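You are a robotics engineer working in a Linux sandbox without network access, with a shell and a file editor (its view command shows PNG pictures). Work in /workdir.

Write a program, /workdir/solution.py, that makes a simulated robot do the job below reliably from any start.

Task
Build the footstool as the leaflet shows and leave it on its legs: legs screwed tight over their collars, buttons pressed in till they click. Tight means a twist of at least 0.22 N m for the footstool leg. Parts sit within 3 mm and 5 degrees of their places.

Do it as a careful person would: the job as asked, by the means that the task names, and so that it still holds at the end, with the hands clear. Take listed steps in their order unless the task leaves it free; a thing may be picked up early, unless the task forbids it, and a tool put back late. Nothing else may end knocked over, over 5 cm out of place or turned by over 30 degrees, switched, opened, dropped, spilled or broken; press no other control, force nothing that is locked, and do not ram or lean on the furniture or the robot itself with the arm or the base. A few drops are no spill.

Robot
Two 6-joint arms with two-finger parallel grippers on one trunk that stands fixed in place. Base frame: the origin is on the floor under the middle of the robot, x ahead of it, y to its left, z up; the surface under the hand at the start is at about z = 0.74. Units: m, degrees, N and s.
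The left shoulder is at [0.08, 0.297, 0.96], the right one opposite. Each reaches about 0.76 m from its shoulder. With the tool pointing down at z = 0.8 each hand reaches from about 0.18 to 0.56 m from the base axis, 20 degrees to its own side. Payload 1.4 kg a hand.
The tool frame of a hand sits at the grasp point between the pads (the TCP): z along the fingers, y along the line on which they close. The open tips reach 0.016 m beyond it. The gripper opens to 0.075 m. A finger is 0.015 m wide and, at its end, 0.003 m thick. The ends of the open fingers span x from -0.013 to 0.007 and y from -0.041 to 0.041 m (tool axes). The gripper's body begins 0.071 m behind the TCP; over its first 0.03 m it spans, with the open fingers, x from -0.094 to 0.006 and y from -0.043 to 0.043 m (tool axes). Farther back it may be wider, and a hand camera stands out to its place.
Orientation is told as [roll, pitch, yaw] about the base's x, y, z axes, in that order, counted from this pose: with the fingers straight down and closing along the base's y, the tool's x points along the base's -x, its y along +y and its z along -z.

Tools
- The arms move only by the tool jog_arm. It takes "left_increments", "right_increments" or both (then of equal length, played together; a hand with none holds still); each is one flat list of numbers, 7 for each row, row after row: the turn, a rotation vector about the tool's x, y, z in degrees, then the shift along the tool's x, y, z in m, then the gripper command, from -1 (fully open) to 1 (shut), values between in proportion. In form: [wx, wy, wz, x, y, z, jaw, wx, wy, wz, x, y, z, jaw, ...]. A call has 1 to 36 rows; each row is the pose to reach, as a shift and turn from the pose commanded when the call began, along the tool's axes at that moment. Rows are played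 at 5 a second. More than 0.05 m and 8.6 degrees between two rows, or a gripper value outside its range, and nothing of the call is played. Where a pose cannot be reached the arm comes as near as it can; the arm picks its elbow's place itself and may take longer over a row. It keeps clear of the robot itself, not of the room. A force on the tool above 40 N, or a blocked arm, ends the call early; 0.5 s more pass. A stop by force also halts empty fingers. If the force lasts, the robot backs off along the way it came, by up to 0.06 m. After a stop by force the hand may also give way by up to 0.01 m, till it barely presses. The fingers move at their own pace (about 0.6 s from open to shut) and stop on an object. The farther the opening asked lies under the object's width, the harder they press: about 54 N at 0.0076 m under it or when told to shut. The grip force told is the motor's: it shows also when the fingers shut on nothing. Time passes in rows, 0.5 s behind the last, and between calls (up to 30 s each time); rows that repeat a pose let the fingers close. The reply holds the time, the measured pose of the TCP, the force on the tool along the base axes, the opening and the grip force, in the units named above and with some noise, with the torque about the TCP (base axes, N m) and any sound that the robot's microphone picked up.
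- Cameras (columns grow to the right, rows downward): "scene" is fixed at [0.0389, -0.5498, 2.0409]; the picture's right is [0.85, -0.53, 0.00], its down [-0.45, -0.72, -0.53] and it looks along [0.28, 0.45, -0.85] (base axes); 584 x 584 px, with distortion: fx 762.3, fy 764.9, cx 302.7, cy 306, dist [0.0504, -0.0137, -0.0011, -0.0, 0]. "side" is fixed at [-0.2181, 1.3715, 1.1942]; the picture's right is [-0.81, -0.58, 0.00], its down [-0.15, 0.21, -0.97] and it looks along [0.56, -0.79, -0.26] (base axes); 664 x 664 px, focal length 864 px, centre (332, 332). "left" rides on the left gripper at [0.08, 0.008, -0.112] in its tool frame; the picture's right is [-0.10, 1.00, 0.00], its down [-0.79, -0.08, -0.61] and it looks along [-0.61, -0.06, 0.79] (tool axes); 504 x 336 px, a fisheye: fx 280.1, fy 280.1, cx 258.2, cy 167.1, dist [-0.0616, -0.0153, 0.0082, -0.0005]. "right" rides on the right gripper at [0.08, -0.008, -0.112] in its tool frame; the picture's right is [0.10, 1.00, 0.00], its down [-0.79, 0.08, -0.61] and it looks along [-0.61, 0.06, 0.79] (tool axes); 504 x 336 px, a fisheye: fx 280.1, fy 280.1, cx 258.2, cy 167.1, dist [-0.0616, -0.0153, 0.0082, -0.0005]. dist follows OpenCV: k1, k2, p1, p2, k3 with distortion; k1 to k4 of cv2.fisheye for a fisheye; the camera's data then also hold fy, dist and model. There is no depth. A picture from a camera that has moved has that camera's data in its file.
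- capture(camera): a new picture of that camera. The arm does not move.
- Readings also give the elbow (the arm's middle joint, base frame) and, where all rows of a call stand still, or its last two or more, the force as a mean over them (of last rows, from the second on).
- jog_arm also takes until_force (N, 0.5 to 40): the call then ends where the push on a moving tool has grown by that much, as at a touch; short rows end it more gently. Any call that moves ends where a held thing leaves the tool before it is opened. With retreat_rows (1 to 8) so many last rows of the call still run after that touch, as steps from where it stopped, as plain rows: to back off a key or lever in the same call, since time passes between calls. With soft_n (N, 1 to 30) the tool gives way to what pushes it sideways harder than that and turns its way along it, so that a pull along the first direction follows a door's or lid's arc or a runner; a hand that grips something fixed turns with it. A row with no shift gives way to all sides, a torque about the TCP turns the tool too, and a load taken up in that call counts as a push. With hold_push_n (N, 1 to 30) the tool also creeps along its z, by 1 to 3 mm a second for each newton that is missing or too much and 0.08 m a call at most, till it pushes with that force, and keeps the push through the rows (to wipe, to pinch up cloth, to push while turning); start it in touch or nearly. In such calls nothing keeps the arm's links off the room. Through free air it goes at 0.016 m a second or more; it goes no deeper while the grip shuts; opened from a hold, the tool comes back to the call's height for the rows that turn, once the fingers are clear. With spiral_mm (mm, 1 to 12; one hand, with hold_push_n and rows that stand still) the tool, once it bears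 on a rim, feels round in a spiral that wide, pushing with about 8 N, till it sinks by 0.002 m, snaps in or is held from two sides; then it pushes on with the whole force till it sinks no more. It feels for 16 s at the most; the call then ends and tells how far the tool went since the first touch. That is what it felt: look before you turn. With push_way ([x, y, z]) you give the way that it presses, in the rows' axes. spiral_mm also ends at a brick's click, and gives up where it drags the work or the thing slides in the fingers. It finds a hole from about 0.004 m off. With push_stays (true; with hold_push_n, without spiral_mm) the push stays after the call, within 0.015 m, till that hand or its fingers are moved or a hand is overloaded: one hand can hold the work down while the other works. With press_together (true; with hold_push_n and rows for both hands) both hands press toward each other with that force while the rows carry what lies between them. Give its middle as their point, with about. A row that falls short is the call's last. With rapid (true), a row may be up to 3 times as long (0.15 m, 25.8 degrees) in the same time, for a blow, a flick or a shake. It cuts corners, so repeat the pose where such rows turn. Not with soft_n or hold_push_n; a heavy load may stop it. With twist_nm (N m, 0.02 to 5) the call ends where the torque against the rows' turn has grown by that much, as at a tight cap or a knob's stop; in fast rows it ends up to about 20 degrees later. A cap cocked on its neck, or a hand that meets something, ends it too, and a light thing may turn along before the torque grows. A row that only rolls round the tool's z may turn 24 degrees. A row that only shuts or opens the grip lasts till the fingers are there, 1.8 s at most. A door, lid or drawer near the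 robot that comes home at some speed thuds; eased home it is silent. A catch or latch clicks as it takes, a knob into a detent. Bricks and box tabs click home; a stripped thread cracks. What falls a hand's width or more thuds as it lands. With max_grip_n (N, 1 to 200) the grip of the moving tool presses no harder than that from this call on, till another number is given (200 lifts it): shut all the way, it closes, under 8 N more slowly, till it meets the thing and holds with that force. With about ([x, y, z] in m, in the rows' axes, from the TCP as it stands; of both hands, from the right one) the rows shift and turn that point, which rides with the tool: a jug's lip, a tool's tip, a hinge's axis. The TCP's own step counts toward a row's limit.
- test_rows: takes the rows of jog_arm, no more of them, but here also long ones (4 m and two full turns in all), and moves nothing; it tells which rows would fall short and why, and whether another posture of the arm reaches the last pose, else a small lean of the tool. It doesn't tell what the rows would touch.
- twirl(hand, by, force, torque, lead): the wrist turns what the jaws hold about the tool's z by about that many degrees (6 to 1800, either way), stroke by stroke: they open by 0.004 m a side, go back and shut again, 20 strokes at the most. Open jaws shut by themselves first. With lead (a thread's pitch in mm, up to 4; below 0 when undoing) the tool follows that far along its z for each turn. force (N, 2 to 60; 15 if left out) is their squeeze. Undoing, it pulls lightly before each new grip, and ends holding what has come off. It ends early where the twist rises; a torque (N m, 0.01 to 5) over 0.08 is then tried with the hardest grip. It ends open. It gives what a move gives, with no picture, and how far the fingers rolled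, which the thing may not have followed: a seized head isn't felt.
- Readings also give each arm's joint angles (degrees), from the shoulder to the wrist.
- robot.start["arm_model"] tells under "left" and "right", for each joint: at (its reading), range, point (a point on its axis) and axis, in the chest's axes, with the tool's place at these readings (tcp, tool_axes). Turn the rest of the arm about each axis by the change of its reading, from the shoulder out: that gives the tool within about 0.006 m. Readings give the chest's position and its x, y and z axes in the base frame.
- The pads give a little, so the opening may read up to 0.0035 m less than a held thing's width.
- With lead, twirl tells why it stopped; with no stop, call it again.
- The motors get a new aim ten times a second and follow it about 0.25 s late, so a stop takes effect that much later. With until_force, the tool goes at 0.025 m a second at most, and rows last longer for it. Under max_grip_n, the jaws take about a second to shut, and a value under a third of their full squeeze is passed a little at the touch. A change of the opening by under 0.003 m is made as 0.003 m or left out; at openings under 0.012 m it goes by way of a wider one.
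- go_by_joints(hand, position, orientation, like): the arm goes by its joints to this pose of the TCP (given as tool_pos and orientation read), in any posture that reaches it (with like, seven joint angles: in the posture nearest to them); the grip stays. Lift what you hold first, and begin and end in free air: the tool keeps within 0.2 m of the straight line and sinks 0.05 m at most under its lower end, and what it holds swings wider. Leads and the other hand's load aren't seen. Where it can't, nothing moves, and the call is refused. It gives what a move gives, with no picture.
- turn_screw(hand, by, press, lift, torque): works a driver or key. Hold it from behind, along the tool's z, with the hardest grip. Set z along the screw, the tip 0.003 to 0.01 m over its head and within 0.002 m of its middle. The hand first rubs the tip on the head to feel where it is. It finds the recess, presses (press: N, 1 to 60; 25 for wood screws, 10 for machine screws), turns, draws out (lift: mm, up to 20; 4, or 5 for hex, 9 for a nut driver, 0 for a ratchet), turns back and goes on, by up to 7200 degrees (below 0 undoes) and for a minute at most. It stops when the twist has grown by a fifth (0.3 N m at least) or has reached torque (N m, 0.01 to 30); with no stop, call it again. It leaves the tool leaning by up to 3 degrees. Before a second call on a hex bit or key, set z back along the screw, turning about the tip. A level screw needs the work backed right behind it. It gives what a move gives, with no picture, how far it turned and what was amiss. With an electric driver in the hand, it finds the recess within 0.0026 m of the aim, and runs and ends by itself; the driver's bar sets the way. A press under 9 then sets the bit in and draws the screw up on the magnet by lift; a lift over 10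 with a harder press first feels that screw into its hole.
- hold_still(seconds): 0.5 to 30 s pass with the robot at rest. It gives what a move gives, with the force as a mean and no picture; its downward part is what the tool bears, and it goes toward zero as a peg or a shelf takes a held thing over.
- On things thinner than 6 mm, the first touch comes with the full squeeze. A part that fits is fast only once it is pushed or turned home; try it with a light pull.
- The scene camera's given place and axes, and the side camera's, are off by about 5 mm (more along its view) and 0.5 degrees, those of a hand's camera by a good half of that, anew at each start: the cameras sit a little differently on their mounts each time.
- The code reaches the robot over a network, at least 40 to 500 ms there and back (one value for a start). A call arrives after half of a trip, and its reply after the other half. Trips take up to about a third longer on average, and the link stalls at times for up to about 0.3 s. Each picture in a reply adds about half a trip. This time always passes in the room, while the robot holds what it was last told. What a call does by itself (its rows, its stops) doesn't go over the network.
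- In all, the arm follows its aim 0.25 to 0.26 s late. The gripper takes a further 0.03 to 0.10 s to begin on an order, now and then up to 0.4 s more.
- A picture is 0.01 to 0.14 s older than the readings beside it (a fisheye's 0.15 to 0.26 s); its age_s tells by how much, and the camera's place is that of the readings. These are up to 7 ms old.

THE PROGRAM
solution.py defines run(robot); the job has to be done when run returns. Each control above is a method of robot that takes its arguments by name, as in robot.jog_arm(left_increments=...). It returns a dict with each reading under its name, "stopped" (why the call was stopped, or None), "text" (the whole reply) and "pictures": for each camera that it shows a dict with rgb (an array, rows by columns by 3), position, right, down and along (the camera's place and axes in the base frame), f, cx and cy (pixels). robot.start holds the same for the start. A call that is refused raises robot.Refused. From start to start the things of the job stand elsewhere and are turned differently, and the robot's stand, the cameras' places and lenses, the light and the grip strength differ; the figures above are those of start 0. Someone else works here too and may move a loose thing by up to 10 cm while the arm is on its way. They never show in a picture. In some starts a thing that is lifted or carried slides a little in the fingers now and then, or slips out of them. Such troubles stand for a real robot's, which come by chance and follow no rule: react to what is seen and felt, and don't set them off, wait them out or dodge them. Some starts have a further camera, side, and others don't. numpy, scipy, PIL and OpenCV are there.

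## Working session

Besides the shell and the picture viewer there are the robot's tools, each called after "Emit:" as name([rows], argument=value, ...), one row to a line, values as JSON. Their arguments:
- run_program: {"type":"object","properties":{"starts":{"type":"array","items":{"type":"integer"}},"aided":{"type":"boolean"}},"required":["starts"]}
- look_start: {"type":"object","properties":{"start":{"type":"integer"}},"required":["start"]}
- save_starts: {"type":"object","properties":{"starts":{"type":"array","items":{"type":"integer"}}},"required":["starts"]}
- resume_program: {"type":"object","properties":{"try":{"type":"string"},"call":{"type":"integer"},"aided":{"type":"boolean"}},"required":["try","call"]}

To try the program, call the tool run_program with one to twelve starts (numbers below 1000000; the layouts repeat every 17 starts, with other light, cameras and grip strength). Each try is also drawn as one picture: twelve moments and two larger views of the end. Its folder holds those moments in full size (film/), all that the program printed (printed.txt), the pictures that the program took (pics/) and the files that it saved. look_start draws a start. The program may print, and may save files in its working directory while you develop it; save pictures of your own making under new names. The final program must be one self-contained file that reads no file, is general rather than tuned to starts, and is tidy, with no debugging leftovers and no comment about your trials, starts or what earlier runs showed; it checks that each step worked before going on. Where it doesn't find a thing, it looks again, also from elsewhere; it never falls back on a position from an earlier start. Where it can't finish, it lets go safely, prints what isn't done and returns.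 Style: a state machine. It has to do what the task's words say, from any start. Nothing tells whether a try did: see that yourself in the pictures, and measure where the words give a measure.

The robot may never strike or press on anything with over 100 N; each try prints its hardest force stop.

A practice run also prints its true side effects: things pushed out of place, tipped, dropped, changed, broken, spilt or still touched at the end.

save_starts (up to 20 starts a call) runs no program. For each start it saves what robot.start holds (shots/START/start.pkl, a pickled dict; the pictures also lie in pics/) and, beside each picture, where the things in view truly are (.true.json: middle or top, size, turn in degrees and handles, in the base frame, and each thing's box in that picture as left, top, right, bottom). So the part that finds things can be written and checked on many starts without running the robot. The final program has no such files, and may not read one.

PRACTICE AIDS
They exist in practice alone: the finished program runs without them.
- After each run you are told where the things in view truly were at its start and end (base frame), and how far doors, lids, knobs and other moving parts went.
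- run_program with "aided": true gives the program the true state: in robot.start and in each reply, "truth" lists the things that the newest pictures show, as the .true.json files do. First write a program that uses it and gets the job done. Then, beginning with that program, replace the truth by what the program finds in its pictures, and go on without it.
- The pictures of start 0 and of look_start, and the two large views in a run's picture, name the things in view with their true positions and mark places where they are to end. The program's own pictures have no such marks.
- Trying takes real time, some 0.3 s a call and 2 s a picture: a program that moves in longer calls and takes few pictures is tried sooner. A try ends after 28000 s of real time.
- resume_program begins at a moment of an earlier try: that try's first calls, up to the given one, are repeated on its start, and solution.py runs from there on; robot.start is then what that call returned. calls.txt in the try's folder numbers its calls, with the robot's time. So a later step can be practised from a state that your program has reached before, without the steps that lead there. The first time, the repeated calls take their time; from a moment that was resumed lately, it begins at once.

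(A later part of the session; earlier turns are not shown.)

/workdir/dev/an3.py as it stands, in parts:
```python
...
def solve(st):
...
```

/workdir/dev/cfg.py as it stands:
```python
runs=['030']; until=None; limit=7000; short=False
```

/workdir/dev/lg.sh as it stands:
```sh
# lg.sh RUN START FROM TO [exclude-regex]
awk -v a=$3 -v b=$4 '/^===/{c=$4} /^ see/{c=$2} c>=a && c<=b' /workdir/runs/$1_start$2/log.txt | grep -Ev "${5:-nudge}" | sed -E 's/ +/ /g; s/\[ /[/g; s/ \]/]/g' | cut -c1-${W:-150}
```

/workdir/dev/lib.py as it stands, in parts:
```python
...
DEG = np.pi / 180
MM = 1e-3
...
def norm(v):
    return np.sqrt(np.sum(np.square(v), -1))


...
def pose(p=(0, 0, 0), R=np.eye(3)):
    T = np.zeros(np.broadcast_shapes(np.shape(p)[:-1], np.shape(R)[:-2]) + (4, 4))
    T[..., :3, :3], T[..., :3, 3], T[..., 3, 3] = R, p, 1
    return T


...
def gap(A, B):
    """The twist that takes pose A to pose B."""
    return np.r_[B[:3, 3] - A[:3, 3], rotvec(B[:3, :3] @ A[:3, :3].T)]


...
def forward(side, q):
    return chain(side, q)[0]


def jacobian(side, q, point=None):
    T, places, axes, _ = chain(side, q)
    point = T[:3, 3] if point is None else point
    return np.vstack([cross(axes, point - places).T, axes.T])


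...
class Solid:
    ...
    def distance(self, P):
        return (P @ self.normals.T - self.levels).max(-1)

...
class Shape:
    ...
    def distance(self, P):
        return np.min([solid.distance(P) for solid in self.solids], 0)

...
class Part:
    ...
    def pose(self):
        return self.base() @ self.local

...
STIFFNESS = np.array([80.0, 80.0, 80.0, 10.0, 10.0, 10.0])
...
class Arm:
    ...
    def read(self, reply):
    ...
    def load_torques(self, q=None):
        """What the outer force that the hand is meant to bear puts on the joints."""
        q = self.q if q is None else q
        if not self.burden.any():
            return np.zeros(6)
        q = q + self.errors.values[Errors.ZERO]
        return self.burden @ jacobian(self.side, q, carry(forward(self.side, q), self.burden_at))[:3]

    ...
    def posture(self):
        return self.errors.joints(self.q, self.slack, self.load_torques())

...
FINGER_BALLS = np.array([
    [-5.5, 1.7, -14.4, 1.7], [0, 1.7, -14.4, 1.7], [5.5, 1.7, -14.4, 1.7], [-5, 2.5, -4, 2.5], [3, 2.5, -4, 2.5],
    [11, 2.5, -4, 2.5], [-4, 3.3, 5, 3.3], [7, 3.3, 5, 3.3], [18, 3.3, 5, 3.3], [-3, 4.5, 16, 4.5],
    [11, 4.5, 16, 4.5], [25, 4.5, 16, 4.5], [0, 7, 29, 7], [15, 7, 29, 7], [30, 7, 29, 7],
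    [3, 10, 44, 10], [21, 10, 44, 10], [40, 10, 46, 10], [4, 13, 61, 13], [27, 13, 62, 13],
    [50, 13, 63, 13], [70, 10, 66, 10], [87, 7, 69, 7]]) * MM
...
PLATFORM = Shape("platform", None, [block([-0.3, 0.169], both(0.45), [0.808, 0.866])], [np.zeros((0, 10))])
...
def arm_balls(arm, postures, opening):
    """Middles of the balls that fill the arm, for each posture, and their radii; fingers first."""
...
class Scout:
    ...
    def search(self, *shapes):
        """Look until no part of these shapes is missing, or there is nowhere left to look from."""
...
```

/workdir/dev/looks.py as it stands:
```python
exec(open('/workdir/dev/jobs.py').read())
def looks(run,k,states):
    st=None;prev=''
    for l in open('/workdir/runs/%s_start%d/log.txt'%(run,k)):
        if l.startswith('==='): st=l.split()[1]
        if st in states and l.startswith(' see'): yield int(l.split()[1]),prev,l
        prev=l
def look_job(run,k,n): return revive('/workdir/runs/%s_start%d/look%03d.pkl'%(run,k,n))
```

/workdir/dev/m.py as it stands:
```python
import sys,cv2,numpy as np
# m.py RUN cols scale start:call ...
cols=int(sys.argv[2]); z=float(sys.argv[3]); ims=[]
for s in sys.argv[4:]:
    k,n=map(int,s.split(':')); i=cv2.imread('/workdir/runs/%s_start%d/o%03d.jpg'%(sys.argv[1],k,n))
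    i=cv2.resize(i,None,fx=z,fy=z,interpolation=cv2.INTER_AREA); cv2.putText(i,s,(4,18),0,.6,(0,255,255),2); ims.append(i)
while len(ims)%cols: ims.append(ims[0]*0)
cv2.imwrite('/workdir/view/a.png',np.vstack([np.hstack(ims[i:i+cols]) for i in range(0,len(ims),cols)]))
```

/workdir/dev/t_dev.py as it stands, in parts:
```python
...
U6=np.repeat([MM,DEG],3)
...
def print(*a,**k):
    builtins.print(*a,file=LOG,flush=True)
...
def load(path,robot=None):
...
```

```bash
cd /workdir/dev; cat > /tmp/a.py <<'E'
exec(open('/workdir/dev/looks.py').read())
import json,os,re
for k in (24,19,21,26,22,27):
    d='/workdir/runs/030_start%d/'%k
    pics=sorted([f for f in os.listdir(d+'pics') if f.endswith('.json') and not f.startswith('000') and 'true' not in f],key=lambda f:int(f.split('_')[0]))
    caps=[int(l.split()[0]) for l in open(d+'calls.txt') if 'capture' in l]
    sees={int(l.split()[1]):l.strip() for l in open(d+'log.txt') if l.startswith(' see')}
    out=[]
    for f,n in zip(pics,caps):
        if not os.path.exists(d+'look%03d.pkl'%n): continue
        j=load(d+'look%03d.pkl'%n); v=j.view; p=json.load(open(d+'pics/'+f))
        u,_,vt=np.linalg.svd(np.array([p['right'],p['down'],p['along']]).T)
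        T=pose(p['position'],u@vt); g=gap(forward(v.arm.side,v.posture[0])@v.arm.errors.drawn_mount,T)
        out.append((norm(g[:3])/MM,norm(g[3:])/DEG,n,np.round(v.posture[0]/DEG),sees.get(n,'')[-60:]))
    a=np.array([o[:2] for o in out]); print(k,len(pics),len(caps),'mm',np.percentile(a[:,0],[10,50,90,99]),'deg',np.percentile(a[:,1],[10,50,90,99]))
    for o in sorted(out,key=lambda o:-o[1])[:4]: print('   %.1f %.2f'%o[:2],*o[2:])
E
python /tmp/a.py
```

```text
24 198 198 mm [0.29 0.52 0.79 1.21] deg [0.04 0.08 0.14 0.23]
   2.4 0.31 1022 [ 47.  12.   4. -81.  10.   5.] see 1022 r [0.02 0.06 0.06]
   1.0 0.27 1096 [  3.  51. -56. -29.  -8.  -8.] see 1096 l [ 0.77 -0.38  3.07] foo:1.00/49 but:0.92/2
   0.4 0.23 505 [  5.  39. -16. -36.   3.  15.] see 505 l [-0.24 -0.46 -0.09] !pad:0.88/86
   0.8 0.22 403 [-24.  41. -20. -35.   3.  16.] see 403 l [0.67 0.31 0.04]
19 251 251 mm [0.25 0.49 0.84 1.12] deg [0.03 0.07 0.12 0.2 ]
   0.5 0.22 610 [ 23.   8.  29. -50.   5.  14.] see 610 l [-0.22  0.3  -0.13] !sla:0.44/-1
   0.7 0.20 870 [  5.  25.  -2. -41. -20. -40.] see 870 l [-0.31  0.27 -0.59] sla:0.97/2
   0.3 0.20 740 [-20.   4.  33. -51.   4.  13.] see 740 l [0.31 0.2  0.1 ]
   0.4 0.18 700 [-21.   5.  31. -49.   4.  14.] see 700 l [0.14 0.57 0.43]
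21 222 222 mm [0.2  0.4  0.73 1.06] deg [0.05 0.1  0.16 0.27]
   1.9 0.44 1022 [ 38.   8.  -3. -48.   8.   4.] see 1022 r [ 0.05 -0.05  0.  ]
   1.7 0.33 1017 [ 38.   8.  -3. -48.   8.   4.] see 1017 r [0.12 0.17 0.17]
   1.0 0.27 702 [  1.   2.  33. -55.   4.  16.] see 702 l [-0.35  0.47 -0.27] sla:0.71/29 !col:0.55/-1
   0.9 0.25 1011 [ 38.   8.  -3. -48.   8.   4.] see 1011 r [0.2  0.18 0.22]
26 231 231 mm [0.28 0.56 1.13 1.97] deg [0.07 0.16 0.28 0.37]
   3.9 0.59 957 [ 38.  22.  -7. -67.  42.  35.] see 957 r [0.06 0.02 0.07]
   3.1 0.46 952 [ 38.  22.  -7. -67.  42.  35.] see 952 r [0.09 0.14 0.33]
   0.9 0.37 1326 [ 66.  41.   8. -41. -23.  63.] see 1326 l [ 0.41 -0.19  0.16]
   1.3 0.36 1116 [-58.  39.  13. -45.  21. -75.] see 1116 l [ 0.74 -0.01  0.24]
22 191 191 mm [0.36 0.66 0.99 1.64] deg [0.05 0.09 0.17 0.41]
   1.0 0.46 788 [-45.   4.  31. -51.   4.  14.] see 788 l [0.18 0.1  0.3 ] !col:0.55/-1
   2.3 0.46 990 [ 14.  19. -29. -14.  39.  54.] see 990 r [-0.03  0.16  0.01] !sto:0.38/-1
   0.9 0.39 434 [ -7.  45. -28. -25.   3.  16.] see 434 l [-0.14 -0.1   0.38]
   0.9 0.38 341 [-37.  45. -27. -25.   3.  16.] see 341 l [-1.   -0.48  0.17]
27 206 206 mm [0.24 0.45 0.82 1.83] deg [0.04 0.08 0.19 0.55]
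   1.2 0.60 529 [ 11.   6.  30. -53.   8.  16.] see 529 l [0.43 0.36 0.33] pad:0.99/40 !col:0.28/-1
   0.9 0.56 420 [  5.  47. -31. -24.   4.  13.] see 420 l [ 0.47 -0.31 -0.12]
   3.0 0.54 780 [ 55.  20. -19. -44. -18. -18.] see 780 r [0.02 0.07 0.07]
   1.3 0.54 509 [ 11.   6.  29. -52.   8.  16.] see 509 l [ 0.12 -0.46 -0.17] pad:1.00/59 !col:0.32/-1
```

```bash
cd /workdir/dev; echo "## 25"; W=330 bash lg.sh 030 25 785 856 | uniq | sed -E "s/\"left joints allow[^\"]*\", //; s/; the commanded pose is now the measured one//" | head -40; echo "## 21"; W=420 bash lg.sh 030 21 1120 1145 | uniq | sed -E "s/\"left joints allow[^\"]*\", //; s/; the commanded pose is now the measured one//" | head -16; echo; grep -h "out of reach" ../runs/030_start*/log.txt | grep STOP | sed -E "s/.*'\] \[/[/; s/ +/ /g" | cut -c1-150
```

```text
## 25
 see 790 l [0.06 -0.05 -0.07] sto:1.00/0
seen [-2.75 0.61 26.79 0.52 1.07 -0.27]
 see 793 l [0.14 -0.14 0.12] !pad:0.00/-1 sto:0.97/1
put down [3.34 -1.21 0.72 0.14 -0.59 0.2] [1. -1.2 -7.6]
let down 10 [9.33 1.82 -2.82 -1.54 5.9 -0.82] [-1.1 -1.1 2.7]
 see 805 l [0.18 -0.24 0.59] 
released [-3.3 -2.33 -0.43 0.08 -0.07 -0.97] 
=== turn_over call 806 t 1334 cpu 60
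shift stool at [0.488, 0.158, 0.84] left cost 18.7 pitch 90 [0.56 0.14 0.89] 128
 see 808 l [-0.79 0.02 -0.76] 
grasp miss [1.98 -2.19 3.34]
grip 0.025 58.6
lifted [-2.47 0.51 33.05 0.07 0.58 0.04] [-0.2 -0.2 -13.] 0.025 0.025
 see 816 l [-0.48 0.57 -0.77] sto:0.97/1
seen [-3.46 1.43 33.92 0.13 0.71 -0.03]
STOP ['time: 1369.0', 'stops so far: 1', 'stopped in row 29 (left hand): the arm was blocked'] [-38.35 24.5 11.82 -92.81 45.51 -57.17] [-38.31 18.08 9.03 -106.32 58.08 -63.22] [0.4 -1.4 -7.1]
turn_over: the left arm was stopped: stopped in row 29 (left hand): the arm was blocked
=== turn_over call 818 t 1370 cpu 72
STOP ['time: 1373.8', 'stops so far: 2', 'stopped in row 6 (left hand): the arm was blocked'] [-38.33 24.08 10. -86.19 43.4 -54.81] [-38.24 18.14 5.61 -94.35 53.57 -60.66] [-1.3 0.7 -2.2]
 see 825 l [0.21 -0.25 0.34] sto:0.96/3
put down [1.21 1.07 1.48 -0.06 -0.23 0.2] [1.3 -1.7 -3.6]
let down 14 [0.16 -0.03 0.17 -0.11 -0.13 0.01] [5.5 -0.6 3.1]
 see 838 l [0.61 -0.15 0.79] 
released [0.51 -0.74 -0.29 -0.02 0.02 0.15] 
shift stool at [0.49, 0.159, 0.84] left cost 19.5 pitch 90 [0.56 0.14 0.89] 128
 see 840 l [0.01 0.13 -0.47] 
grasp miss [-2.86 -0.65 -0.07]
grip 0.025 59.5
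lifted [0.81 0.66 32.27 -0.08 0.51 0.15] [-0.4 -0.7 -13.5] 0.025 0.025
 see 849 l [-0.67 -0.32 -0.23] sto:0.95/1
seen [-0.08 1.05 32.29 -0.21 0.39 0.06]
STOP ['time: 1436.4', 'stops so far: 3', 'stopped in row 29 (left hand): the arm was blocked'] [-36.94 20.71 19.21 -102.09 37.6 -61.49] [-36.94 16.39 16.41 -118.56 47.65 -68.64] [-14.7 -1.2 3.5]
turn_over: the left arm was stopped: stopped in row 29 (left hand): the arm was blocked
=== turn_over call 851 t 1437 cpu 83
 eased
STOP ['time: 1441.5', 'stops so far: 4', 'stopped in row 7 (left hand): the arm was blocked'] [-36.88 19.57 17.21 -95.3 36.53 -58.4] [-36.77 14.31 12.9 -104.27 43.93 -64.2] [-2.1 0.2 -1.8]
 eased
STOP ['time: 1449.9', 'stops so far: 5', 'stopped in row 30 (left hand): the arm was blocked'] [-15.12 12.4 -1.21 -60.01 -26. -55.51] [-14.76 8.72 -6.64 -73.15 -27.96 -57.11] [0.9 -0.3 -8.2]
recover: the left arm was stopped: stopped in row 30 (left hand): the arm was blocked
## 21
 see 1120 l [-0.18 -1.01 0.93] 
 see 1123 l [0. -0.15 -0.29] 
in hand [-2.94 -0.12 -13.68] lean 0.3 [-0.31 -1.16 12.55] 
 feel [-0.62 0.74 1.45] [6.8 -3.4 2.1] TRUE [1. -0. 0.] tilt 0
lowered [-0.49 0.68 5.93 -0.01 -0.04 0.34] [4.1 -2.1 3.3] TRUE [1. -0. 0.] tilt 0
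HEARD snap
 press 10 [0.31 0.45 6.46] [-4. 1.6 6.] TRUE [1. -0. 0.] tilt 0
 see 1132 l [0.1 0.09 0.29] 
released [0.18 -0.33 -0.21 0.05 0.08 -0.01] 
=== buttons call 1133 t 1969 cpu 104
fetch button at [0.225, -0.118, 0.757] left cost 0.6 pitch 28 False
 see 1135 l [-0.18 0.29 0.26] 
STOP ['time: 1975.5', "left hand out of reach, approached as far as the arm can: row 1 (row 1: the arm would meet the robot's body; short by 0.006 m and 2.0 degrees)", "left joints allow a turn about the tool's z of: [0.0, -20.0]"] [-67.04 34.18 16.99 -80.81 -12.84 -17.23] [-67.73 34.5 17.76 -79.68 -14.06 -17.51] [0.2 -0.2 1.1]
buttons: the left arm was stopped: out of reach
=== buttons call 1138 t 1977 cpu 104
fetch button at [0.23, -0.227, 0.758] left cost 1.6 pitch 28 False

STOP ['time: 1125.1', "right hand out of reach, approached as far as the arm can: row 13 (row 13: the arm would meet the robot's body; short by 0.005 
STOP ['time: 1130.0', "right hand out of reach, approached as far as the arm can: row 1 (row 1: the arm would meet the robot's body; short by 0.033 m 
STOP ['time: 1132.4', "right hand out of reach, approached as far as the arm can: row 1 (row 1: the arm would meet the robot's body; short by 0.016 m 
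STOP ['time: 1975.5', "left hand out of reach, approached as far as the arm can: row 1 (row 1: the arm would meet the robot's body; short by 0.006 m a
STOP ['time: 1982.7', "left hand out of reach, approached as far as the arm can: row 5 (row 5: the arm would meet the robot's body; short by 0.014 m a
STOP ['time: 2168.2', "left hand out of reach, approached as far as the arm can: row 2 (row 2: the arm would meet the robot's body; short by 0.003 m a
STOP ['time: 2231.9', "left hand out of reach, approached as far as the arm can: row 1 (row 1: the arm would meet the robot's body; short by 0.013 m a
STOP ['time: 2240.8', "left hand out of reach, approached as far as the arm can: row 1 (row 1: the arm would meet the robot's body; short by 0.02 m an
STOP ['time: 2296.1', "left hand out of reach, approached as far as the arm can: row 2 (row 2: the arm would meet the robot's body; short by 0.011 m a
STOP ['time: 2304.8', "left hand out of reach, approached as far as the arm can: row 1 (row 1: the arm would meet the robot's body; short by 0.01 m an
STOP ['time: 2313.4', "left hand out of reach, approached as far as the arm can: row 1 (row 1: the arm would meet the robot's body; short by 0.009 m a
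STOP ['time: 2321.3', "left hand out of reach, approached as far as the arm can: row 8 (row 8: the arm would meet the robot's body; short by 0.003 m a
STOP ['time: 1616.2', "left hand out of reach, approached as far as the arm can: row 3 (row 3: the arm would meet the robot's body; short by 0.008 m a
STOP ['time: 213.2', "left hand out of reach, approached as far as the arm can: row 1 (row 1: the arm would meet the robot's body; short by 0.005 m an
STOP ['time: 1822.6', "right hand out of reach, approached as far as the arm can: row 1 (row 1: the arm would meet the robot's body; short by 0.011 m 
```

```bash
cd /workdir/dev; cat > /tmp/a.py <<'E'
exec(open('/workdir/dev/looks.py').read())
import re,glob
class A: 
    def __init__(s,side): s.side=side; s.errors=type('E',(),dict(stand=lambda s:np.eye(4)))()
nb=2*len(FINGER_BALLS)
for f in sorted(glob.glob('/workdir/runs/0[123]*/log.txt')):
    for l in open(f):
        if l.startswith('STOP') and "robot's body" in l:
            side='left' if 'left hand out' in l else 'right'
            v=re.findall(r'\[([-0-9. ]+)\]',l)
            v=[np.array(x.split(),float) for x in v if len(x.split())==6]
            if len(v)<2: continue
            q=v[0]*DEG; m,r=arm_balls(A(side),q[None],0.04); d=PLATFORM.distance(m[0])-r; i=d.argmin()
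            m2,_=arm_balls(A(side),v[1][None]*DEG,0.04); d2=PLATFORM.distance(m2[0])-r
            print(f.split('/')[-2],side[0],np.round(v[0]),'ball',i-nb,'d %.0f aim %.0f'%(d[i]*1000,d2.min()*1000),np.round(m[0,i],3),re.search(r'short by [0-9.]+',l).group(0), 'tcp',np.round(forward(side,q)[:3,3],2))
E
python /tmp/a.py | tail -40; grep -h "blocked" ../runs/030_start25/log.txt | grep STOP | sed -E "s/.*(row [0-9]+).*'\] \[/\1 [/; s/ +/ /g" | head -14
```

```text
015_start9 r [ 45.  21.  49. -85.  34.  76.] ball 8 d 8 aim 3 [ 0.19 -0.06  0.88] short by 0.004 tcp [ 0.23 -0.04  0.77]
015_start9 l [-63.  38.   4. -42. -11. -67.] ball -3 d 13 aim -6 [ 0.2  -0.06  0.88] short by 0.021 tcp [ 0.24 -0.04  0.8 ]
015_start9 l [-65.  42.  -2. -40.  -8. -53.] ball -2 d 12 aim 16 [ 0.19 -0.1   0.88] short by 0.003 tcp [ 0.24 -0.06  0.8 ]
020_start6 r [ 13.   3.  58. -59.   1.   1.] ball -28 d 26 aim 76 [ 0.21 -0.23  0.86] short by 0.032 tcp [ 0.21 -0.26  0.8 ]
026_start9 l [-57.  38.  15. -43.  -2.  -1.] ball -5 d 14 aim 5 [0.2  0.02 0.84] short by 0.008 tcp [0.21 0.05 0.78]
030_start18 r [  72.   36.   60. -179.  -25.   -1.] ball 11 d -10 aim -15 [ 0.17 -0.01  0.86] short by 0.005 tcp [0.26 0.08 0.85]
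030_start18 r [  72.   33.   59. -173.  -27.   -1.] ball 11 d -9 aim 69 [ 0.17 -0.01  0.87] short by 0.033 tcp [0.26 0.09 0.86]
030_start18 r [  72.   33.   59. -173.  -27.   -1.] ball 11 d -9 aim -16 [ 0.17 -0.01  0.87] short by 0.016 tcp [0.26 0.09 0.86]
030_start21 l [-67.  34.  17. -81. -13. -17.] ball -5 d -0 aim -10 [ 0.18 -0.1   0.85] short by 0.006 tcp [ 0.21 -0.12  0.8 ]
030_start21 l [-72.  50. -19. -62. -11. -13.] ball -8 d 3 aim -3 [ 0.18 -0.21  0.87] short by 0.014 tcp [ 0.21 -0.23  0.83]
030_start21 l [ -64.   49.  -14.  -33.  -30. -100.] ball -3 d 15 aim 1 [ 0.2  -0.09  0.88] short by 0.003 tcp [ 0.22 -0.12  0.8 ]
030_start21 l [-69.  60. -31. -51. -23. -44.] ball -3 d 4 aim -1 [ 0.19 -0.22  0.87] short by 0.013 tcp [ 0.22 -0.23  0.79]
030_start21 l [-68.  37.   6. -65.  -9. -17.] ball -5 d -1 aim -6 [ 0.18 -0.1   0.87] short by 0.02 tcp [ 0.21 -0.12  0.81]
030_start21 l [-66.  35.  13. -73. -19. -32.] ball -4 d 5 aim -7 [ 0.19 -0.11  0.87] short by 0.011 tcp [ 0.22 -0.12  0.81]
030_start21 l [-64.  36.   8. -65. -25. -49.] ball -6 d 7 aim -7 [ 0.19 -0.12  0.87] short by 0.01 tcp [ 0.22 -0.12  0.81]
030_start21 l [-64.  40.   2. -54. -29. -66.] ball -6 d 8 aim -5 [ 0.19 -0.11  0.87] short by 0.009 tcp [ 0.22 -0.12  0.81]
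030_start21 l [-67.  32.  14. -74. -14. -22.] ball -5 d -0 aim 0 [ 0.18 -0.09  0.87] short by 0.003 tcp [ 0.21 -0.12  0.82]
030_start22 l [ -65.   49.   32. -166.   68.  -85.] ball 26 d -1 aim -13 [0.2  0.01 0.9 ] short by 0.008 tcp [ 0.39 -0.    0.89]
030_start23 l [-38.  14.  51. -72. -27. -68.] ball -3 d 20 aim 13 [0.2  0.11 0.86] short by 0.005 tcp [0.23 0.12 0.78]
030_start23 r [  68.   45.   39. -168.  -61.   83.] ball 26 d 1 aim -14 [ 0.17 -0.03  0.91] short by 0.011 tcp [0.37 0.01 0.89]
row 29 [-38.35 24.5 11.82 -92.81 45.51 -57.17] [ -38.31 18.08 9.03 -106.32 58.08 -63.22] [ 0.4 -1.4 -7.1]
row 6 [-38.33 24.08 10. -86.19 43.4 -54.81] [-38.24 18.14 5.61 -94.35 53.57 -60.66] [-1.3 0.7 -2.2]
row 29 [ -36.94 20.71 19.21 -102.09 37.6 -61.49] [ -36.94 16.39 16.41 -118.56 47.65 -68.64] [-14.7 -1.2 3.5]
row 7 [-36.88 19.57 17.21 -95.3 36.53 -58.4 ] [ -36.77 14.31 12.9 -104.27 43.93 -64.2 ] [-2.1 0.2 -1.8]
row 30 [-15.12 12.4 -1.21 -60.01 -26. -55.51] [-14.76 8.72 -6.64 -73.15 -27.96 -57.11] [ 0.9 -0.3 -8.2]
row 29 [-39.13 26.02 10.61 -91.8 45.79 -56.3 ] [ -39.03 18.99 8.49 -104.99 58.33 -62.62] [-1. -0.3 -3.5]
row 6 [-39.17 25.48 9.2 -87.6 44.99 -55.02] [-39.16 19.58 4.58 -94.27 53.86 -60.24] [-2.1 2. -1.2]
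row 29 [-38.72 25.88 10.01 -91.58 44.09 -56.71] [ -38.7 18.59 8.09 -106.19 57.02 -63.39] [-0.1 -0.5 -8.8]
row 6 [-38.76 25.41 7.29 -84.61 42.38 -54.4 ] [-38.63 19.16 3.22 -93.08 52.56 -60.44] [-1.6 0.4 -2.1]
row 29 [-38.37 25.56 10.42 -93.08 45.02 -57.4 ] [ -38.1 18.99 8.2 -106.43 56.74 -63.55] [-0.2 -0.8 -6.4]
row 6 [-38.32 24.89 9.18 -86.6 43.1 -54.99] [-38.06 19.38 4.04 -93.78 52.52 -60.67] [-1.5 0.4 -1.5]
row 29 [-38.52 25.81 10.9 -93.19 44.31 -57.41] [ -38.31 18.64 8.4 -106.63 56.82 -63.07] [ 0.2 -1.2 -7.2]
row 6 [-38.47 24.93 9.12 -87. 43.03 -55.18] [-38.4 18.96 4.63 -95.23 52.43 -60.63] [-1.7 1.8 -0.8]
row 29 [-34.13 -1.52 35.28 -98.19 35.3 -49. ] [ -34.71 -4.44 33.08 -113.53 44.26 -55.37] [ 0.5 -0.7 -8.1]
```

```bash
cd /workdir/dev; cat > /tmp/a.py <<'E'
exec(open('/workdir/dev/looks.py').read())
import re,glob
for f in sorted(glob.glob('/workdir/runs/0[0123]*/log.txt')):
    for l in open(f):
        if l.startswith('STOP') and "blocked" in l:
            side='left' if '(left hand)' in l else 'right'
            v=[np.array(x.split(),float) for x in re.findall(r'\[([-0-9. ]+)\]',l)]
            q=[x for x in v if len(x)==6]
            if len(q)<2: continue
            g=gap(forward(side,q[0]*DEG),forward(side,q[1]*DEG))
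            print(f.split('/')[-2],side[0],re.search(r'row \d+',l).group(0),'d',np.round(g[:3]*1000),'%.0f mm %.1f deg'%(norm(g[:3])*1000,norm(g[3:])/DEG),'F',v[-1],np.round(q[1]-q[0],1))
E
python /tmp/a.py | tail -44
```

```text
026_start15 r row 36 d [ 8. 10. 98.] 99 mm 16.2 deg F [-0.7  0.4 -7.7] [ 1.3 -5.6 -4.2 -6.2 -3.4  2.4]
026_start15 r row 21 d [ -1.   4. 112.] 112 mm 20.9 deg F [-0.1  1.1 -6.6] [ -0.8  -5.8  -2.3 -14.2   4.8  -3.4]
026_start15 r row 6 d [ -1.  14. 121.] 122 mm 21.6 deg F [-0.1  0.3 -7.2] [  0.1  -5.8  -4.2 -12.6   4.9  -3.1]
026_start15 r row 6 d [  1.  15. 111.] 112 mm 19.2 deg F [ 0.1 -0.4 -7.4] [  0.2  -5.3  -4.5 -10.2   4.4  -2.9]
026_start8 l row 36 d [  3.  19. 109.] 111 mm 20.5 deg F [-2.4  0.7 -3.6] [  0.3  -6.3  -2.2 -14.8   8.   -7.1]
026_start8 l row 6 d [ 10.  10. 108.] 109 mm 18.0 deg F [-0.2  1.  -2.7] [  0.2  -5.3  -4.8 -10.4   7.4  -6.6]
026_start8 l row 6 d [ 10.  11. 108.] 109 mm 17.9 deg F [-2.   1.7 -2.6] [ 0.1 -5.5 -4.6 -9.9  7.8 -6.5]
026_start8 l row 6 d [ 12.  12. 107.] 108 mm 18.1 deg F [-2.   1.2 -2.3] [ 0.2 -5.3 -4.6 -9.6  8.4 -6.1]
026_start8 l row 6 d [ 13.  13. 107.] 109 mm 17.9 deg F [-1.4  1.5 -3.2] [ 0.1 -5.4 -4.5 -9.4  9.  -6.8]
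026_start8 l row 6 d [ 15.  13. 106.] 108 mm 17.9 deg F [-2.   1.3 -1.5] [ 0.1 -5.  -4.9 -8.6  9.5 -6.2]
026_start8 l row 6 d [ 16.  14. 105.] 107 mm 17.9 deg F [-1.1  1.3 -3.1] [ 0.  -5.  -5.1 -7.7 10.  -5.7]
026_start8 r row 4 d [ -5.  13. 125.] 126 mm 16.3 deg F [ 0.5  0.8 -0.8] [ 0.8 -4.9 -3.2 -7.6 -0.2 -1.8]
026_start8 r row 6 d [ -2.  10. 134.] 134 mm 17.5 deg F [-0.6  0.  -0.8] [ 0.3 -5.7 -2.7 -8.3  0.3 -2.3]
026_start8 r row 6 d [ -1.  11. 132.] 133 mm 17.4 deg F [-0.2  0.  -2. ] [ 0.4 -5.2 -3.5 -8.   0.2 -2.1]
026_start8 r row 6 d [ -0.  11. 133.] 133 mm 17.5 deg F [-0.9 -0.3 -0.6] [ 0.3 -4.7 -4.5 -7.6  0.3 -2.2]
026_start8 r row 6 d [ -2.  11. 131.] 132 mm 17.3 deg F [-0.6 -0.6 -1.2] [ 0.4 -4.5 -5.  -7.   0.2 -2.1]
027_start0 r row 5 d [-100.  -28.  -88.] 136 mm 22.0 deg F [ 0.2 -0.1  5.1] [ 0.2  7.2  4.7 10.2 -0.8 -0.6]
027_start0 r row 6 d [-105.  -31.  -98.] 147 mm 23.0 deg F [-1.8 -0.5  5.6] [-0.2  8.5  4.7  9.8  0.4  0.6]
029_start0 l row 4 d [-33.  -3. -77.] 84 mm 11.2 deg F [-0.3 -0.1  1.6] [ 0.3  3.5  2.1  5.4  1.8 -2.1]
029_start0 l row 6 d [-51. -17. -98.] 111 mm 15.9 deg F [-1.9 -0.3  1.8] [-0.3  4.7  2.4  8.7  1.4  0.3]
029_start0 l row 4 d [-42. -10. -91.] 101 mm 13.9 deg F [0.4 0.4 1.1] [-0.2  4.5  1.9  6.7  2.5 -4.9]
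029_start0 l row 4 d [-47. -41. -78.] 100 mm 19.7 deg F [-0.7 -0.5  1.7] [ 0.   3.1  1.6 14.8  3.  -1.8]
029_start0 l row 6 d [-55. -52. -92.] 120 mm 22.3 deg F [-0.5 -0.9  1.7] [-0.1  4.7  2.3 15.1  2.9 -2.6]
029_start0 l row 4 d [-44. -42. -71.] 94 mm 18.0 deg F [-1.5 -0.4  2. ] [-0.1  2.1  2.8 13.   2.5 -1.6]
030_start24 l row 16 d [ -9.  -0. -30.] 31 mm 7.7 deg F [-1.7  0.   0.4] [-1.7  4.4  1.9 -3.8  3.3 -4.6]
030_start25 l row 29 d [ -2.  24. 116.] 119 mm 22.2 deg F [ 0.4 -1.4 -7.1] [  0.   -6.4  -2.8 -13.5  12.6  -6. ]
030_start25 l row 6 d [  6.  17. 111.] 112 mm 17.8 deg F [-1.3  0.7 -2.2] [ 0.1 -5.9 -4.4 -8.2 10.2 -5.8]
030_start25 l row 29 d [  8.  17. 111.] 113 mm 21.9 deg F [-14.7  -1.2   3.5] [  0.   -4.3  -2.8 -16.5  10.   -7.1]
030_start25 l row 7 d [ 11.  12. 108.] 109 mm 17.1 deg F [-2.1  0.2 -1.8] [ 0.1 -5.3 -4.3 -9.   7.4 -5.8]
030_start25 l row 30 d [ 31. -10. 119.] 124 mm 23.1 deg F [ 0.9 -0.3 -8.2] [  0.4  -3.7  -5.4 -13.1  -2.   -1.6]
030_start25 l row 29 d [ -2.  25. 117.] 119 mm 21.7 deg F [-1.  -0.3 -3.5] [  0.1  -7.   -2.1 -13.2  12.5  -6.3]
030_start25 l row 6 d [  5.  14. 107.] 108 mm 16.3 deg F [-2.1  2.  -1.2] [ 0.  -5.9 -4.6 -6.7  8.9 -5.2]
030_start25 l row 29 d [ -2.  26. 123.] 125 mm 23.0 deg F [-0.1 -0.5 -8.8] [  0.   -7.3  -1.9 -14.6  12.9  -6.7]
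030_start25 l row 6 d [  6.  18. 113.] 115 mm 18.1 deg F [-1.6  0.4 -2.1] [ 0.1 -6.2 -4.1 -8.5 10.2 -6. ]
030_start25 l row 29 d [ -1.  25. 114.] 117 mm 21.4 deg F [-0.2 -0.8 -6.4] [  0.3  -6.6  -2.2 -13.4  11.7  -6.1]
030_start25 l row 6 d [  8.  16. 110.] 111 mm 17.1 deg F [-1.5  0.4 -1.5] [ 0.3 -5.5 -5.1 -7.2  9.4 -5.7]
030_start25 l row 29 d [ -2.  26. 121.] 124 mm 22.8 deg F [ 0.2 -1.2 -7.2] [  0.2  -7.2  -2.5 -13.4  12.5  -5.7]
030_start25 l row 6 d [  7.  15. 112.] 113 mm 17.8 deg F [-1.7  1.8 -0.8] [ 0.1 -6.  -4.5 -8.2  9.4 -5.5]
030_start25 l row 29 d [ 8. 12. 89.] 90 mm 19.1 deg F [ 0.5 -0.7 -8.1] [ -0.6  -2.9  -2.2 -15.3   9.   -6.4]
030_start25 l row 6 d [ 20.  14. 111.] 114 mm 20.2 deg F [-1.2  1.1 -0.1] [  0.   -4.8  -5.2 -10.6   9.6  -6.4]
030_start25 l row 29 d [ -2.  27. 116.] 119 mm 21.8 deg F [ 0.7 -0.1 -6.9] [  0.2  -7.   -1.7 -13.7  12.3  -6.4]
030_start25 l row 6 d [  8.  15. 111.] 112 mm 17.0 deg F [-2.   0.5 -1.9] [ 0.2 -5.5 -5.5 -6.8  9.2 -5.3]
030_start25 l row 29 d [ -3.  25. 111.] 113 mm 20.3 deg F [-0.7 -0.2 -6.8] [  0.2  -6.6  -2.  -12.5  11.3  -6.1]
030_start25 l row 6 d [  7.  16. 111.] 112 mm 17.6 deg F [-1.3  0.3 -1.5] [ 0.2 -5.9 -4.4 -8.   9.4 -5.6]
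```

```bash
cd /workdir/dev; ls -t x_*.py | head -3; tail -n 25 ../runs/029_start0/solution.py; grep -v STOP ../runs/029_start0/log.txt | sed -E 's/ +/ /g' | cut -c1-110 | head -50
```

```text
x_block.py
x_but.py
x_body.py
    builtins.print('ended',CFG.get('last'),'t',job.arms[0].robot.t,'real %.0f cpu %.0f'%(time.time()-CFG['t0'],time.process_time()))

def experiment(job,state):
    a=job.arms[1]
    def report(tag):
        g=gap(forward(a.side,a.q),forward(a.side,a.aim)); builtins.print('%.0f/%.1f F%.0f'%(norm(g[:3])/MM,norm(g[3:])/DEG,norm(a.force)),end='; ')
    def press(T,F,rows,**o):
        try: a.follow([a.reach(T)]*rows,burden=F*Z,free=False,**o); report(F); return True
        except Trouble as e:
            g=gap(forward(a.side,a.q),forward(a.side,LAST[0])); builtins.print('BLOCK' if 'blocked' in str(e) else e,F,'%.0f/%.1f'%(norm(g[:3])/MM,norm(g[3:])/DEG),str(e)[33:43],(LAST[0]-a.q)/DEG,a.q/DEG); return False
    LAST=[0]; old=Arm.lose_step
    def ls(s): LAST[0]=s.aim.copy(); old(s)
    Arm.lose_step=ls
    for p,pitch in (([.72,.475,TABLE+.012],-52),([.42,.62,TABLE+.07],-60),([.4,.58,TABLE+.074],0)):
        d=p-ROOT['left']; T=pose(p,rz(np.arctan2(d[1],d[0]))@ry(pitch*DEG)@rz(np.pi/2*bool(pitch)))
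        if a.room(a.reach(T))<0: builtins.print('no',p,a.reach(T)/DEG); continue
        for mode,o in (('steps',{}),('once',dict(rest=0)),('rapid',dict(rapid=True))):
            builtins.print('\n',pitch,mode)
            a.burden=np.zeros(3)
            try: a.swing(a.reach(shifted(T,.08*Z)),jaw=0.); a.glide(shifted(T,-.006*Z),free=False); T1=a.pose
            except Trouble as e: builtins.print(str(e)[:90]); continue
            for F in np.arange(4,31,1.5 if pitch else 3):
                if not press(T1,F,5 if mode=='once' else 2,**o): break
                if mode=='once': a.follow([a.reach(T1)]*2,burden=0*Z,free=False,rest=0)
        a.burden=np.zeros(3); a.swing(a.reach(shifted(T,.2*Z-.1*unit(d)*(p[0]>.7))))
Traceback (most recent call last):
 File "solution.py", line 3089, in run
 try: globals().get('experiment',lambda j,s:j.run(s))(job,state)
 ~~~~~~~~~~~~~~~~~~~~~~~~~~~~~~~~~~~~~~~~~~~~~~~^^^^^^^^^^^
 File "solution.py", line 3116, in experiment
 a.burden=np.zeros(3); a.swing(a.reach(shifted(T,.2*Z-.1*unit(d)*(p[0]>.7))))
 ~~~~~~~^^^^^^^^^^^^^^^^^^^^^^^^^^^^^^^^^^^^^^^^^^^^^^^
 File "solution.py", line 1559, in swing
 turns = norm(rotvec(T[1:, :3, :3] @ T[:-1, :3, :3].transpose(0, 2, 1)))
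 ~~~~~~^^^^^^^^^^^^^^^^^^^^^^^^^^^^^^^^^^^^^^^^^^^^^^^^^^^
 File "solution.py", line 64, in rotvec
 return Rotation.from_matrix(R).as_rotvec()
 ~~~~~~~~~~~~~~~~~~~~^^^
 File "scipy/spatial/transform/_rotation.pyx", line 1159, in scipy.spatial.transform._rotation.Rotation.from_m
numpy.linalg.LinAlgError: SVD did not converge
```

```bash
cd /workdir/dev; cat ../runs/029_start0/printed.txt ../runs/028_start0/printed.txt | sed -E 's/ +/ /g' | cut -c1-420 | grep -v "^$" | head -40; cat > /tmp/a.py <<'E'
exec(open('/workdir/dev/looks.py').read())
j=look_job('030',25,816); a=j.arms[1]
print(a.burden,a.burden_at,a.sag/DEG,a.friction/DEG)
for q in ([-38.35,24.5,11.82,-92.81,45.51,-57.17],[-15.12,12.4,-1.21,-60.01,-26,-55.51],[-34.13,-1.52,35.28,-98.19,35.3,-49.],a.q/DEG):
    q=np.array(q)*DEG; t=a.load_torques(q); g=gap(forward('left',q),forward('left',q-t/STIFFNESS))
    print(np.round(t/STIFFNESS/DEG,1),g/U6,'give',(np.sum(t**2/STIFFNESS)/10.8-.054)*1000)
print((a.aim-a.q)/DEG, gap(forward('left',a.q),forward('left',a.aim))/U6)
E
python /tmp/a.py
```

```text
 -52 steps
BLOCK 4.0 84/11.2 in row 4 [ 0.29 3.55 2.08 5.37 1.75 -2.1 ] [ 19.51 74.06 -35.05 -100.22 -6.11 90.61]
 -52 once
71/9.6 F7; 78/10.3 F7; 79/10.7 F7; BLOCK 8.5 111/15.9 in row 6 [-0.28 4.7 2.41 8.74 1.4 0.28] [ 19.44 74.56 -34.89 -95.69 -3.7 87.39]
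 -52 rapid
69/9.4 F7; 80/11.2 F9; BLOCK 7.0 101/13.9 in row 4 [-0.19 4.53 1.86 6.66 2.5 -4.9 ] [ 19.42 73.33 -34.39 -95.69 -4.6 93.52]
 -60 steps
33/6.1 F5; 29/6.4 F2; 53/10.3 F4; 54/11.1 F4; 68/13.6 F7; 81/16.2 F8; BLOCK 13.0 100/19.6 in row 4 [ 0.04 3.07 1.6 14.81 3.01 -1.83] [ 49.43 40.61 43.11 -141.8 -6.32 85.41]
 -60 once
45/8.2 F6; 58/10.7 F4; 73/13.5 F8; 87/15.9 F10; 99/18.4 F13; BLOCK 11.5 119/22.3 in row 6 [-0.07 4.69 2.32 15.14 2.92 -2.64] [ 49.22 40.99 43.89 -143.7 -6.5 85.29]
 -60 rapid
40/7.4 F7; 38/8.0 F5; 63/12.2 F6; 76/14.6 F6; BLOCK 10.0 94/18.0 in row 4 [-0.13 2.13 2.79 13. 2.5 -1.65] [ 49.21 41. 43.39 -143.2 -5.8 85.69]
 0 steps
25/1.7 F10; 28/0.6 F11; 38/1.0 F13; 51/2.7 F18; 54/1.2 F19; 69/3.5 F25; 78/3.9 F26; 86/4.5 F29; 88/3.0 F30; 
 0 once
21/0.8 F6; 29/1.3 F8; 37/1.6 F11; 46/2.2 F15; 51/1.7 F16; 60/2.1 F20; 73/3.8 F24; 77/2.6 F26; 85/3.0 F29; 
 0 rapid
22/1.3 F8; 30/1.7 F10; 40/2.2 F14; 49/2.7 F15; 57/2.9 F19; 64/3.2 F21; 75/3.8 F26; 84/4.2 F28; 89/4.2 F30; 
numpy/linalg/_linalg.py:2431: RuntimeWarning: invalid value encountered in det
 r = _umath_linalg.det(a, signature=signature)
rm/_rotation.pyx", line 1159, in scipy.spatial.transform._rotation.Rotation.from_matrix
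 u, s, vh = gufunc(a, signature=signature)
 ~~~~~~^^^^^^^^^^^^^^^^^^^^^^^^
 raise LinAlgError("SVD did not converge")
numpy.linalg.LinAlgError: SVD did not converge
ended None t 165.2 real 191 cpu 1
no [0.75, 0.49, 0.752] [ 19.72 95.54 -73.82 -70.88 -3.14 87.01]
no [0.36, 0.6, 0.8119999999999999] [ 54.89 58.25 57.87 -195.4 -9.62 87.61]
no [0.47, 0.62, 0.814] [37.96 nan nan nan 0.49 0.02]
ended None t 0.0 real 0 cpu 1
[ -0.    -0.   -10.79] [-0.02 -0.02 -0.08] [-0.03 -0.44 -0.13 -0.16  0.13 -0.04] [0.1  1.19 1.03 0.76 0.7  0.53]
[ 0.   3.6  2.7  7.5 -8.4  3.6] [  4.37  12.48  75.51  -2.22 -12.29   6.48] give 31.582176914748995
[ 0.   3.7  3.2 10.3  2.8  0.7] [ 20.48 -13.66  91.07  -5.57 -16.66  -2.7 ] give 32.683256822624955
[ 0.   3.1  3.2 10.8 -5.9  3. ] [ 10.83   7.62  81.51  -5.25 -14.87   4.93] give 36.4603846415961
[ 0.   3.   2.1  1.4  1.4 -0.2] [10.14 -7.5  36.84 -3.18 -5.75 -0.36] give -22.749533562964544
[-0.03 -4.61 -3.27 -0.61 -1.8  -0.34] [ 9.24 -8.48 55.15 -3.94 -7.79 -1.08]
```

```bash
cd /workdir/dev; cat > /tmp/a.py <<'E'
exec(open('/workdir/dev/looks.py').read())
import glob
for k in (25,19,27):
    E=[];E2=[]
    for f in sorted(glob.glob('/workdir/runs/030_start%d/look*.pkl'%k))[::2]:
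        j=load(f); a=j.view.arm
        J=jacobian(a.side,a.q)
        F=np.linalg.solve(J.T,STIFFNESS*(a.q-a.aim))[:3]; F2=np.linalg.solve(J.T,STIFFNESS*(a.q+a.sag-a.aim))[:3]
        E.append(F-a.force); E2.append(F2-a.force)
        if norm(a.burden)>10 and k==25 and len(E)%3==0: print(F,F2,a.force)
    print(k,np.mean(E,0),np.std(E,0),np.mean(E2,0),np.std(E2,0))
E
python /tmp/a.py
```

```text
[-18.75   0.68 -18.54] [-17.03   1.22 -16.89] [ -6.   -0.7 -12.8]
[-17.03   3.91 -17.73] [-17.38   3.61 -17.3 ] [ -6.5   1.  -12.4]
25 [-3.63 -0.77 -2.05] [10.4   5.23  3.93] [-2.69 -0.26 -1.38] [9.09 4.5  3.64]
19 [-0.91 -1.27 -1.41] [10.19  5.05  4.13] [-1.27 -0.35 -0.93] [7.9  3.96 3.46]
27 [-6.74 -3.6  -3.9 ] [22.16 20.04 15.58] [-3.61 -2.04 -1.87] [13.47 11.69  9.1 ]
```

```bash
cd /workdir/dev; cat > /tmp/a.py <<'E'
exec(open('/workdir/dev/looks.py').read())
import glob
X=[];Yv=[];L=[]
for k in (25,19,27,24):
    for f in sorted(glob.glob('/workdir/runs/030_start%d/look*.pkl'%k)):
        j=load(f); a=j.view.arm
        J=jacobian(a.side,a.q); r=(a.aim-a.q-a.sag+a.load_torques()/STIFFNESS)/DEG
        if np.abs(r).max()<2:
            X.append(np.r_[r[1:4],a.burden[2],1]); Yv.append(a.force[2])
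        if norm(a.burden)>10:
            off=norm((forward(a.side,a.aim)-forward(a.side,a.q))[:3,3])*1000
            L.append((k,round(off),round(norm(a.force),1),round(50+5*norm(a.force)-off)))
X=np.array(X);Yv=np.array(Yv); c=np.linalg.lstsq(X,Yv,rcond=None)[0]; print(c,np.std(X@c-Yv),len(X))
print(' '.join('%d:%d/%.0f/%d'%l for l in L))
E
python /tmp/a.py
```

```text
[ 0.52  1.28 -0.11  0.99 -0.16] 1.1501208821962758 746
25:73/13/41 25:48/13/67 25:36/13/81 25:34/15/89 25:58/13/59 25:32/14/88 25:45/13/70 25:50/9/46 25:57/13/58 25:33/14/84 25:66/14/51 25:41/14/80 25:36/13/79 25:34/14/86 25:61/12/51 25:34/14/87 25:57/12/51 25:34/14/86 25:59/12/50 25:34/12/78 19:45/12/66 19:51/10/50 19:72/13/42 19:51/11/57 19:74/14/45 19:60/11/47 27:46/12/64 27:45/11/58 27:90/12/21 27:76/15/47 24:46/12/61 24:54/12/55 24:60/12/50 24:48/10/52 24:60/12/52 24:69/13/44
```

```bash
cd /workdir/dev; echo "## 29"; bash lg.sh 030 29 66 135 | uniq | grep -v "^ see [0-9]* [lr] \[[^]]*\] $" | head -30; bash lg.sh 030 29 262 330 | uniq | grep -v "^ see [0-9]* [lr] \[[^]]*\] $" | head -24; echo "## 19"; bash lg.sh 030 19 98 135 | uniq | head -22; echo "## 23"; bash lg.sh 030 23 858 885 | uniq | head -16; python m.py 030 3 0.5 29:80 29:81 19:109 19:110 23:870 23:871
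```

```text
## 29
 see 66 l [0.27 -0.97 -0.03] but:0.93/4
put down [-5.6 -4.64 5.74 -0.92 1.2 0.02] [-1.2 -1.4 6.]
released [0.65 1.37 -0.06 -0.37 -0.47 10.53] TRUE [-92. 119. -46.] tilt 46
=== clear_bench call 73 t 129 cpu 16
shift slat at [0.317, 0.265, 0.746] left cost 5.2 pitch 40 [0.42 0.6 0.8] 126
grasp miss [-0.41 0.59 -0.06]
grip 0.0396 59.6
lifted [5.76 -5.98 41. -2.15 -0.77 31.58] [-0.4 0.1 -2.8] 0.0396 0.0394
 see 80 l [0.28 -0.1 0.43] !fra:0.53/-1 !sla:0.28/-1
slid 0.6 None [-0. 0. 0. -0. -0. 0.] 0.0394
 see 81 l [-0.45 -0.14 -0.16] !fra:0.47/-1 !rac:0.84/-1 !sla:0.18/-1
slid 0.6 None [-0. 0. 0. -0. -0. 0.] 0.0394
clear_bench: the slat at [0.323, 0.258, 0.787] or its place is not seen as expected
=== clear_bench call 82 t 143 cpu 18
recover: as it sits in the hand, the slat at [0.319, 0.258, 0.806] cannot be brought to [0.32 0.27 0.75]
recover: as it sits in the hand, the slat at [0.319, 0.258, 0.825] cannot be brought to [0.32 0.27 0.75]
lost sight of the slat at [0.316, 0.247, 0.746]
 see 101 l [0.18 0.2 0.19] !fra:0.46/-1
 see 103 l [-0.22 0.11 -0.22] !fra:0.42/-1
 see 105 l [-0.06 0.39 -0.06] !fra:0.68/188
 see 108 r [-1.15 0.02 0.07] !fra:0.61/78 !but:0.48/-1
 see 110 r [0.95 0.12 0.33] !fra:0.66/79
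 see 112 r [0.21 0.12 -0.06] !fra:0.89/67
 see 114 r [-0.01 -0.19 -0.41] !fra:0.51/-1 but:0.90/33
 find slat tilt 3 [521.92 -340.36 909.65] match 0.69
shift slat at [0.373, 0.048, 0.746] left cost 1.1 pitch 40 [0.42 0.6 0.8] 126
 see 121 l [-1.03 -0.23 -0.35] sla:1.00/30 !sla:0.14/-1
grasp miss [-0.87 1.18 -1.13]
grip 0.0387 59.7
lifted [1.64 -3.12 34.64 -0.02 0.01 0.01] [0.2 -0.3 -2.9] 0.0387 0.0387
=== collars call 262 t 466 cpu 59
=== draw_near call 263 t 467 cpu 59
shift frame at [0.514, 0.231, 0.753] left cost 1.8 pitch 170 [0.39 0.16 0.75] 68
grasp miss [0.07 0.06 1.07]
grip 0.0399 60.4
lifted [-3.61 0.84 26.8 0.25 0.87 0.04] [0.1 -0.6 -9.4] 0.0399 0.0399
 see 272 l [-0.94 -0.87 -1.] fra:0.98/0
seen [-4.6 0.18 26.04 0.11 1.36 -0.15]
 see 274 l [0.57 0.25 0.21] fra:0.96/1
put down [1.48 -0.81 11.39 0.03 -0.18 0.05] [-3. 2.1 9.9]
draw_near: something lies in the way of the frame at [0.393, 0.161, 0.764]
=== draw_near call 278 t 496 cpu 61
 see 282 l [-0.14 -0.33 -0.05] fra:0.98/1
put down [2.4 -0.58 -0.05 0.22 -0.08 -0.16] [0.6 -1. -3.2]
released [-0.04 -0.04 0.11 -0.08 0.07 0.12] 
 see 295 l [-0.59 0.06 -0.14] !sla:0.55/-1
shift frame at [0.517, 0.231, 0.753] left cost 2.4 pitch 170 [0.39 0.16 0.75] 68
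grasp miss [-3.42 0.5 -0.82]
grip 0.0399 59.8
lifted [-5.3 -1.88 26.45 0.13 1.36 -0.09] [0.5 0.5 -9.] 0.0399 0.0399
 see 305 l [-0.54 -0.39 -0.64] fra:1.00/1
seen [-5.78 -1.97 25.57 0.25 1.5 -0.36]
 see 307 l [0.4 -0. 0.18] fra:0.96/1
put down [0.64 -1.8 11.59 -0.01 -0.33 -0.33] [-1.4 0.7 9.2]
## 19
 see 101 l [-0.42 -0.1 0.16] 
released [-0.67 0.78 -0.07 -0.02 -0. 0.09] 
=== clear_bench call 102 t 182 cpu 14
shift slat at [0.358, 0.415, 0.746] left cost 5.2 pitch 52 [0.46 0.72 0.8] -162
 see 104 l [0.67 0.68 0.41] 
grasp miss [0.66 -0.88 0.58]
grip 0.0396 51.5
lifted [19.95 0.47 42.72 2.03 -1.45 -31.03] [-0.1 0.9 -2.4] 0.0396 0.0396
 see 109 l [0.76 0.07 0.73] !fra:0.60/85 !sla:0.49/-1
slid 0.6 None [0. 0. 0. 0. -0. 0.] 0.0396
 see 110 l [-0.14 0.04 -0.09] !fra:0.52/-1 sla:0.56/2
slid 0.5581395348837209 0.5581395348837209 [-5.14 2.87 -14.68 3.69 8.26 4.13] 0.0396
clear_bench: the slat at [0.381, 0.424, 0.776] or its place is not seen as expected
=== clear_bench call 111 t 194 cpu 15
recover: as it sits in the hand, the slat at [0.369, 0.42, 0.791] cannot be brought to [0.36 0.41 0.75]
recover: as it sits in the hand, the slat at [0.356, 0.416, 0.805] cannot be brought to [0.36 0.41 0.75]
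lost sight of the slat at [0.344, 0.429, 0.738]
 see 131 l [0.09 -0.9 -0.54] !fra:0.95/371
 see 133 l [-0.04 -0.23 0.15] !fra:0.66/269
 find slat tilt 0 [344.65 427.11 745.5] match 0.93
shift slat at [0.345, 0.427, 0.745] left cost 3.3 pitch 52 [0.46 0.72 0.8] -162
 see 135 l [0.37 0.52 0.64] !fra:0.67/150
## 23
=== slats call 859 t 1844 cpu 94
fetch slat at [0.379, 0.434, 0.801] left cost 0.5 pitch 28 False
 see 863 l [-0.38 -0.29 -0.56] !sto:0.22/-1
grasp miss [1.17 1.46 0.64]
grip 0.0389 56.3
lifted [2.92 -0.15 38.21 0.26 -0.84 -0.03] [0.3 -0.2 -3.1] 0.0389 0.0389
 see 868 l [0.03 -0.23 -0.01] !sto:0.29/-1 sla:0.98/5
seen [1.21 -1.03 35.76 0.29 -1.52 0.1]
 see 870 l [0.32 0.41 0.28] !sto:0.36/-1 !but:0.45/-1 sla:0.93/1
 see 871 l [0.24 0.1 0.1] !sto:0.38/-1 sla:0.95/0
slats: the slat at [0.454, 0.045, 0.922] or its place is not seen as expected
=== slats call 872 t 1872 cpu 95
 see 876 l [0.1 -0.7 -0.09] sla:1.00/8
put down [1.09 -0.84 -0.28 -0.12 -0.12 -0.41] [-1.7 -0.7 0.8]
 see 882 l [0.12 0. 0.25] 
released [-0.02 0.43 -0.01 -0. 0.01 -0.05] 
```

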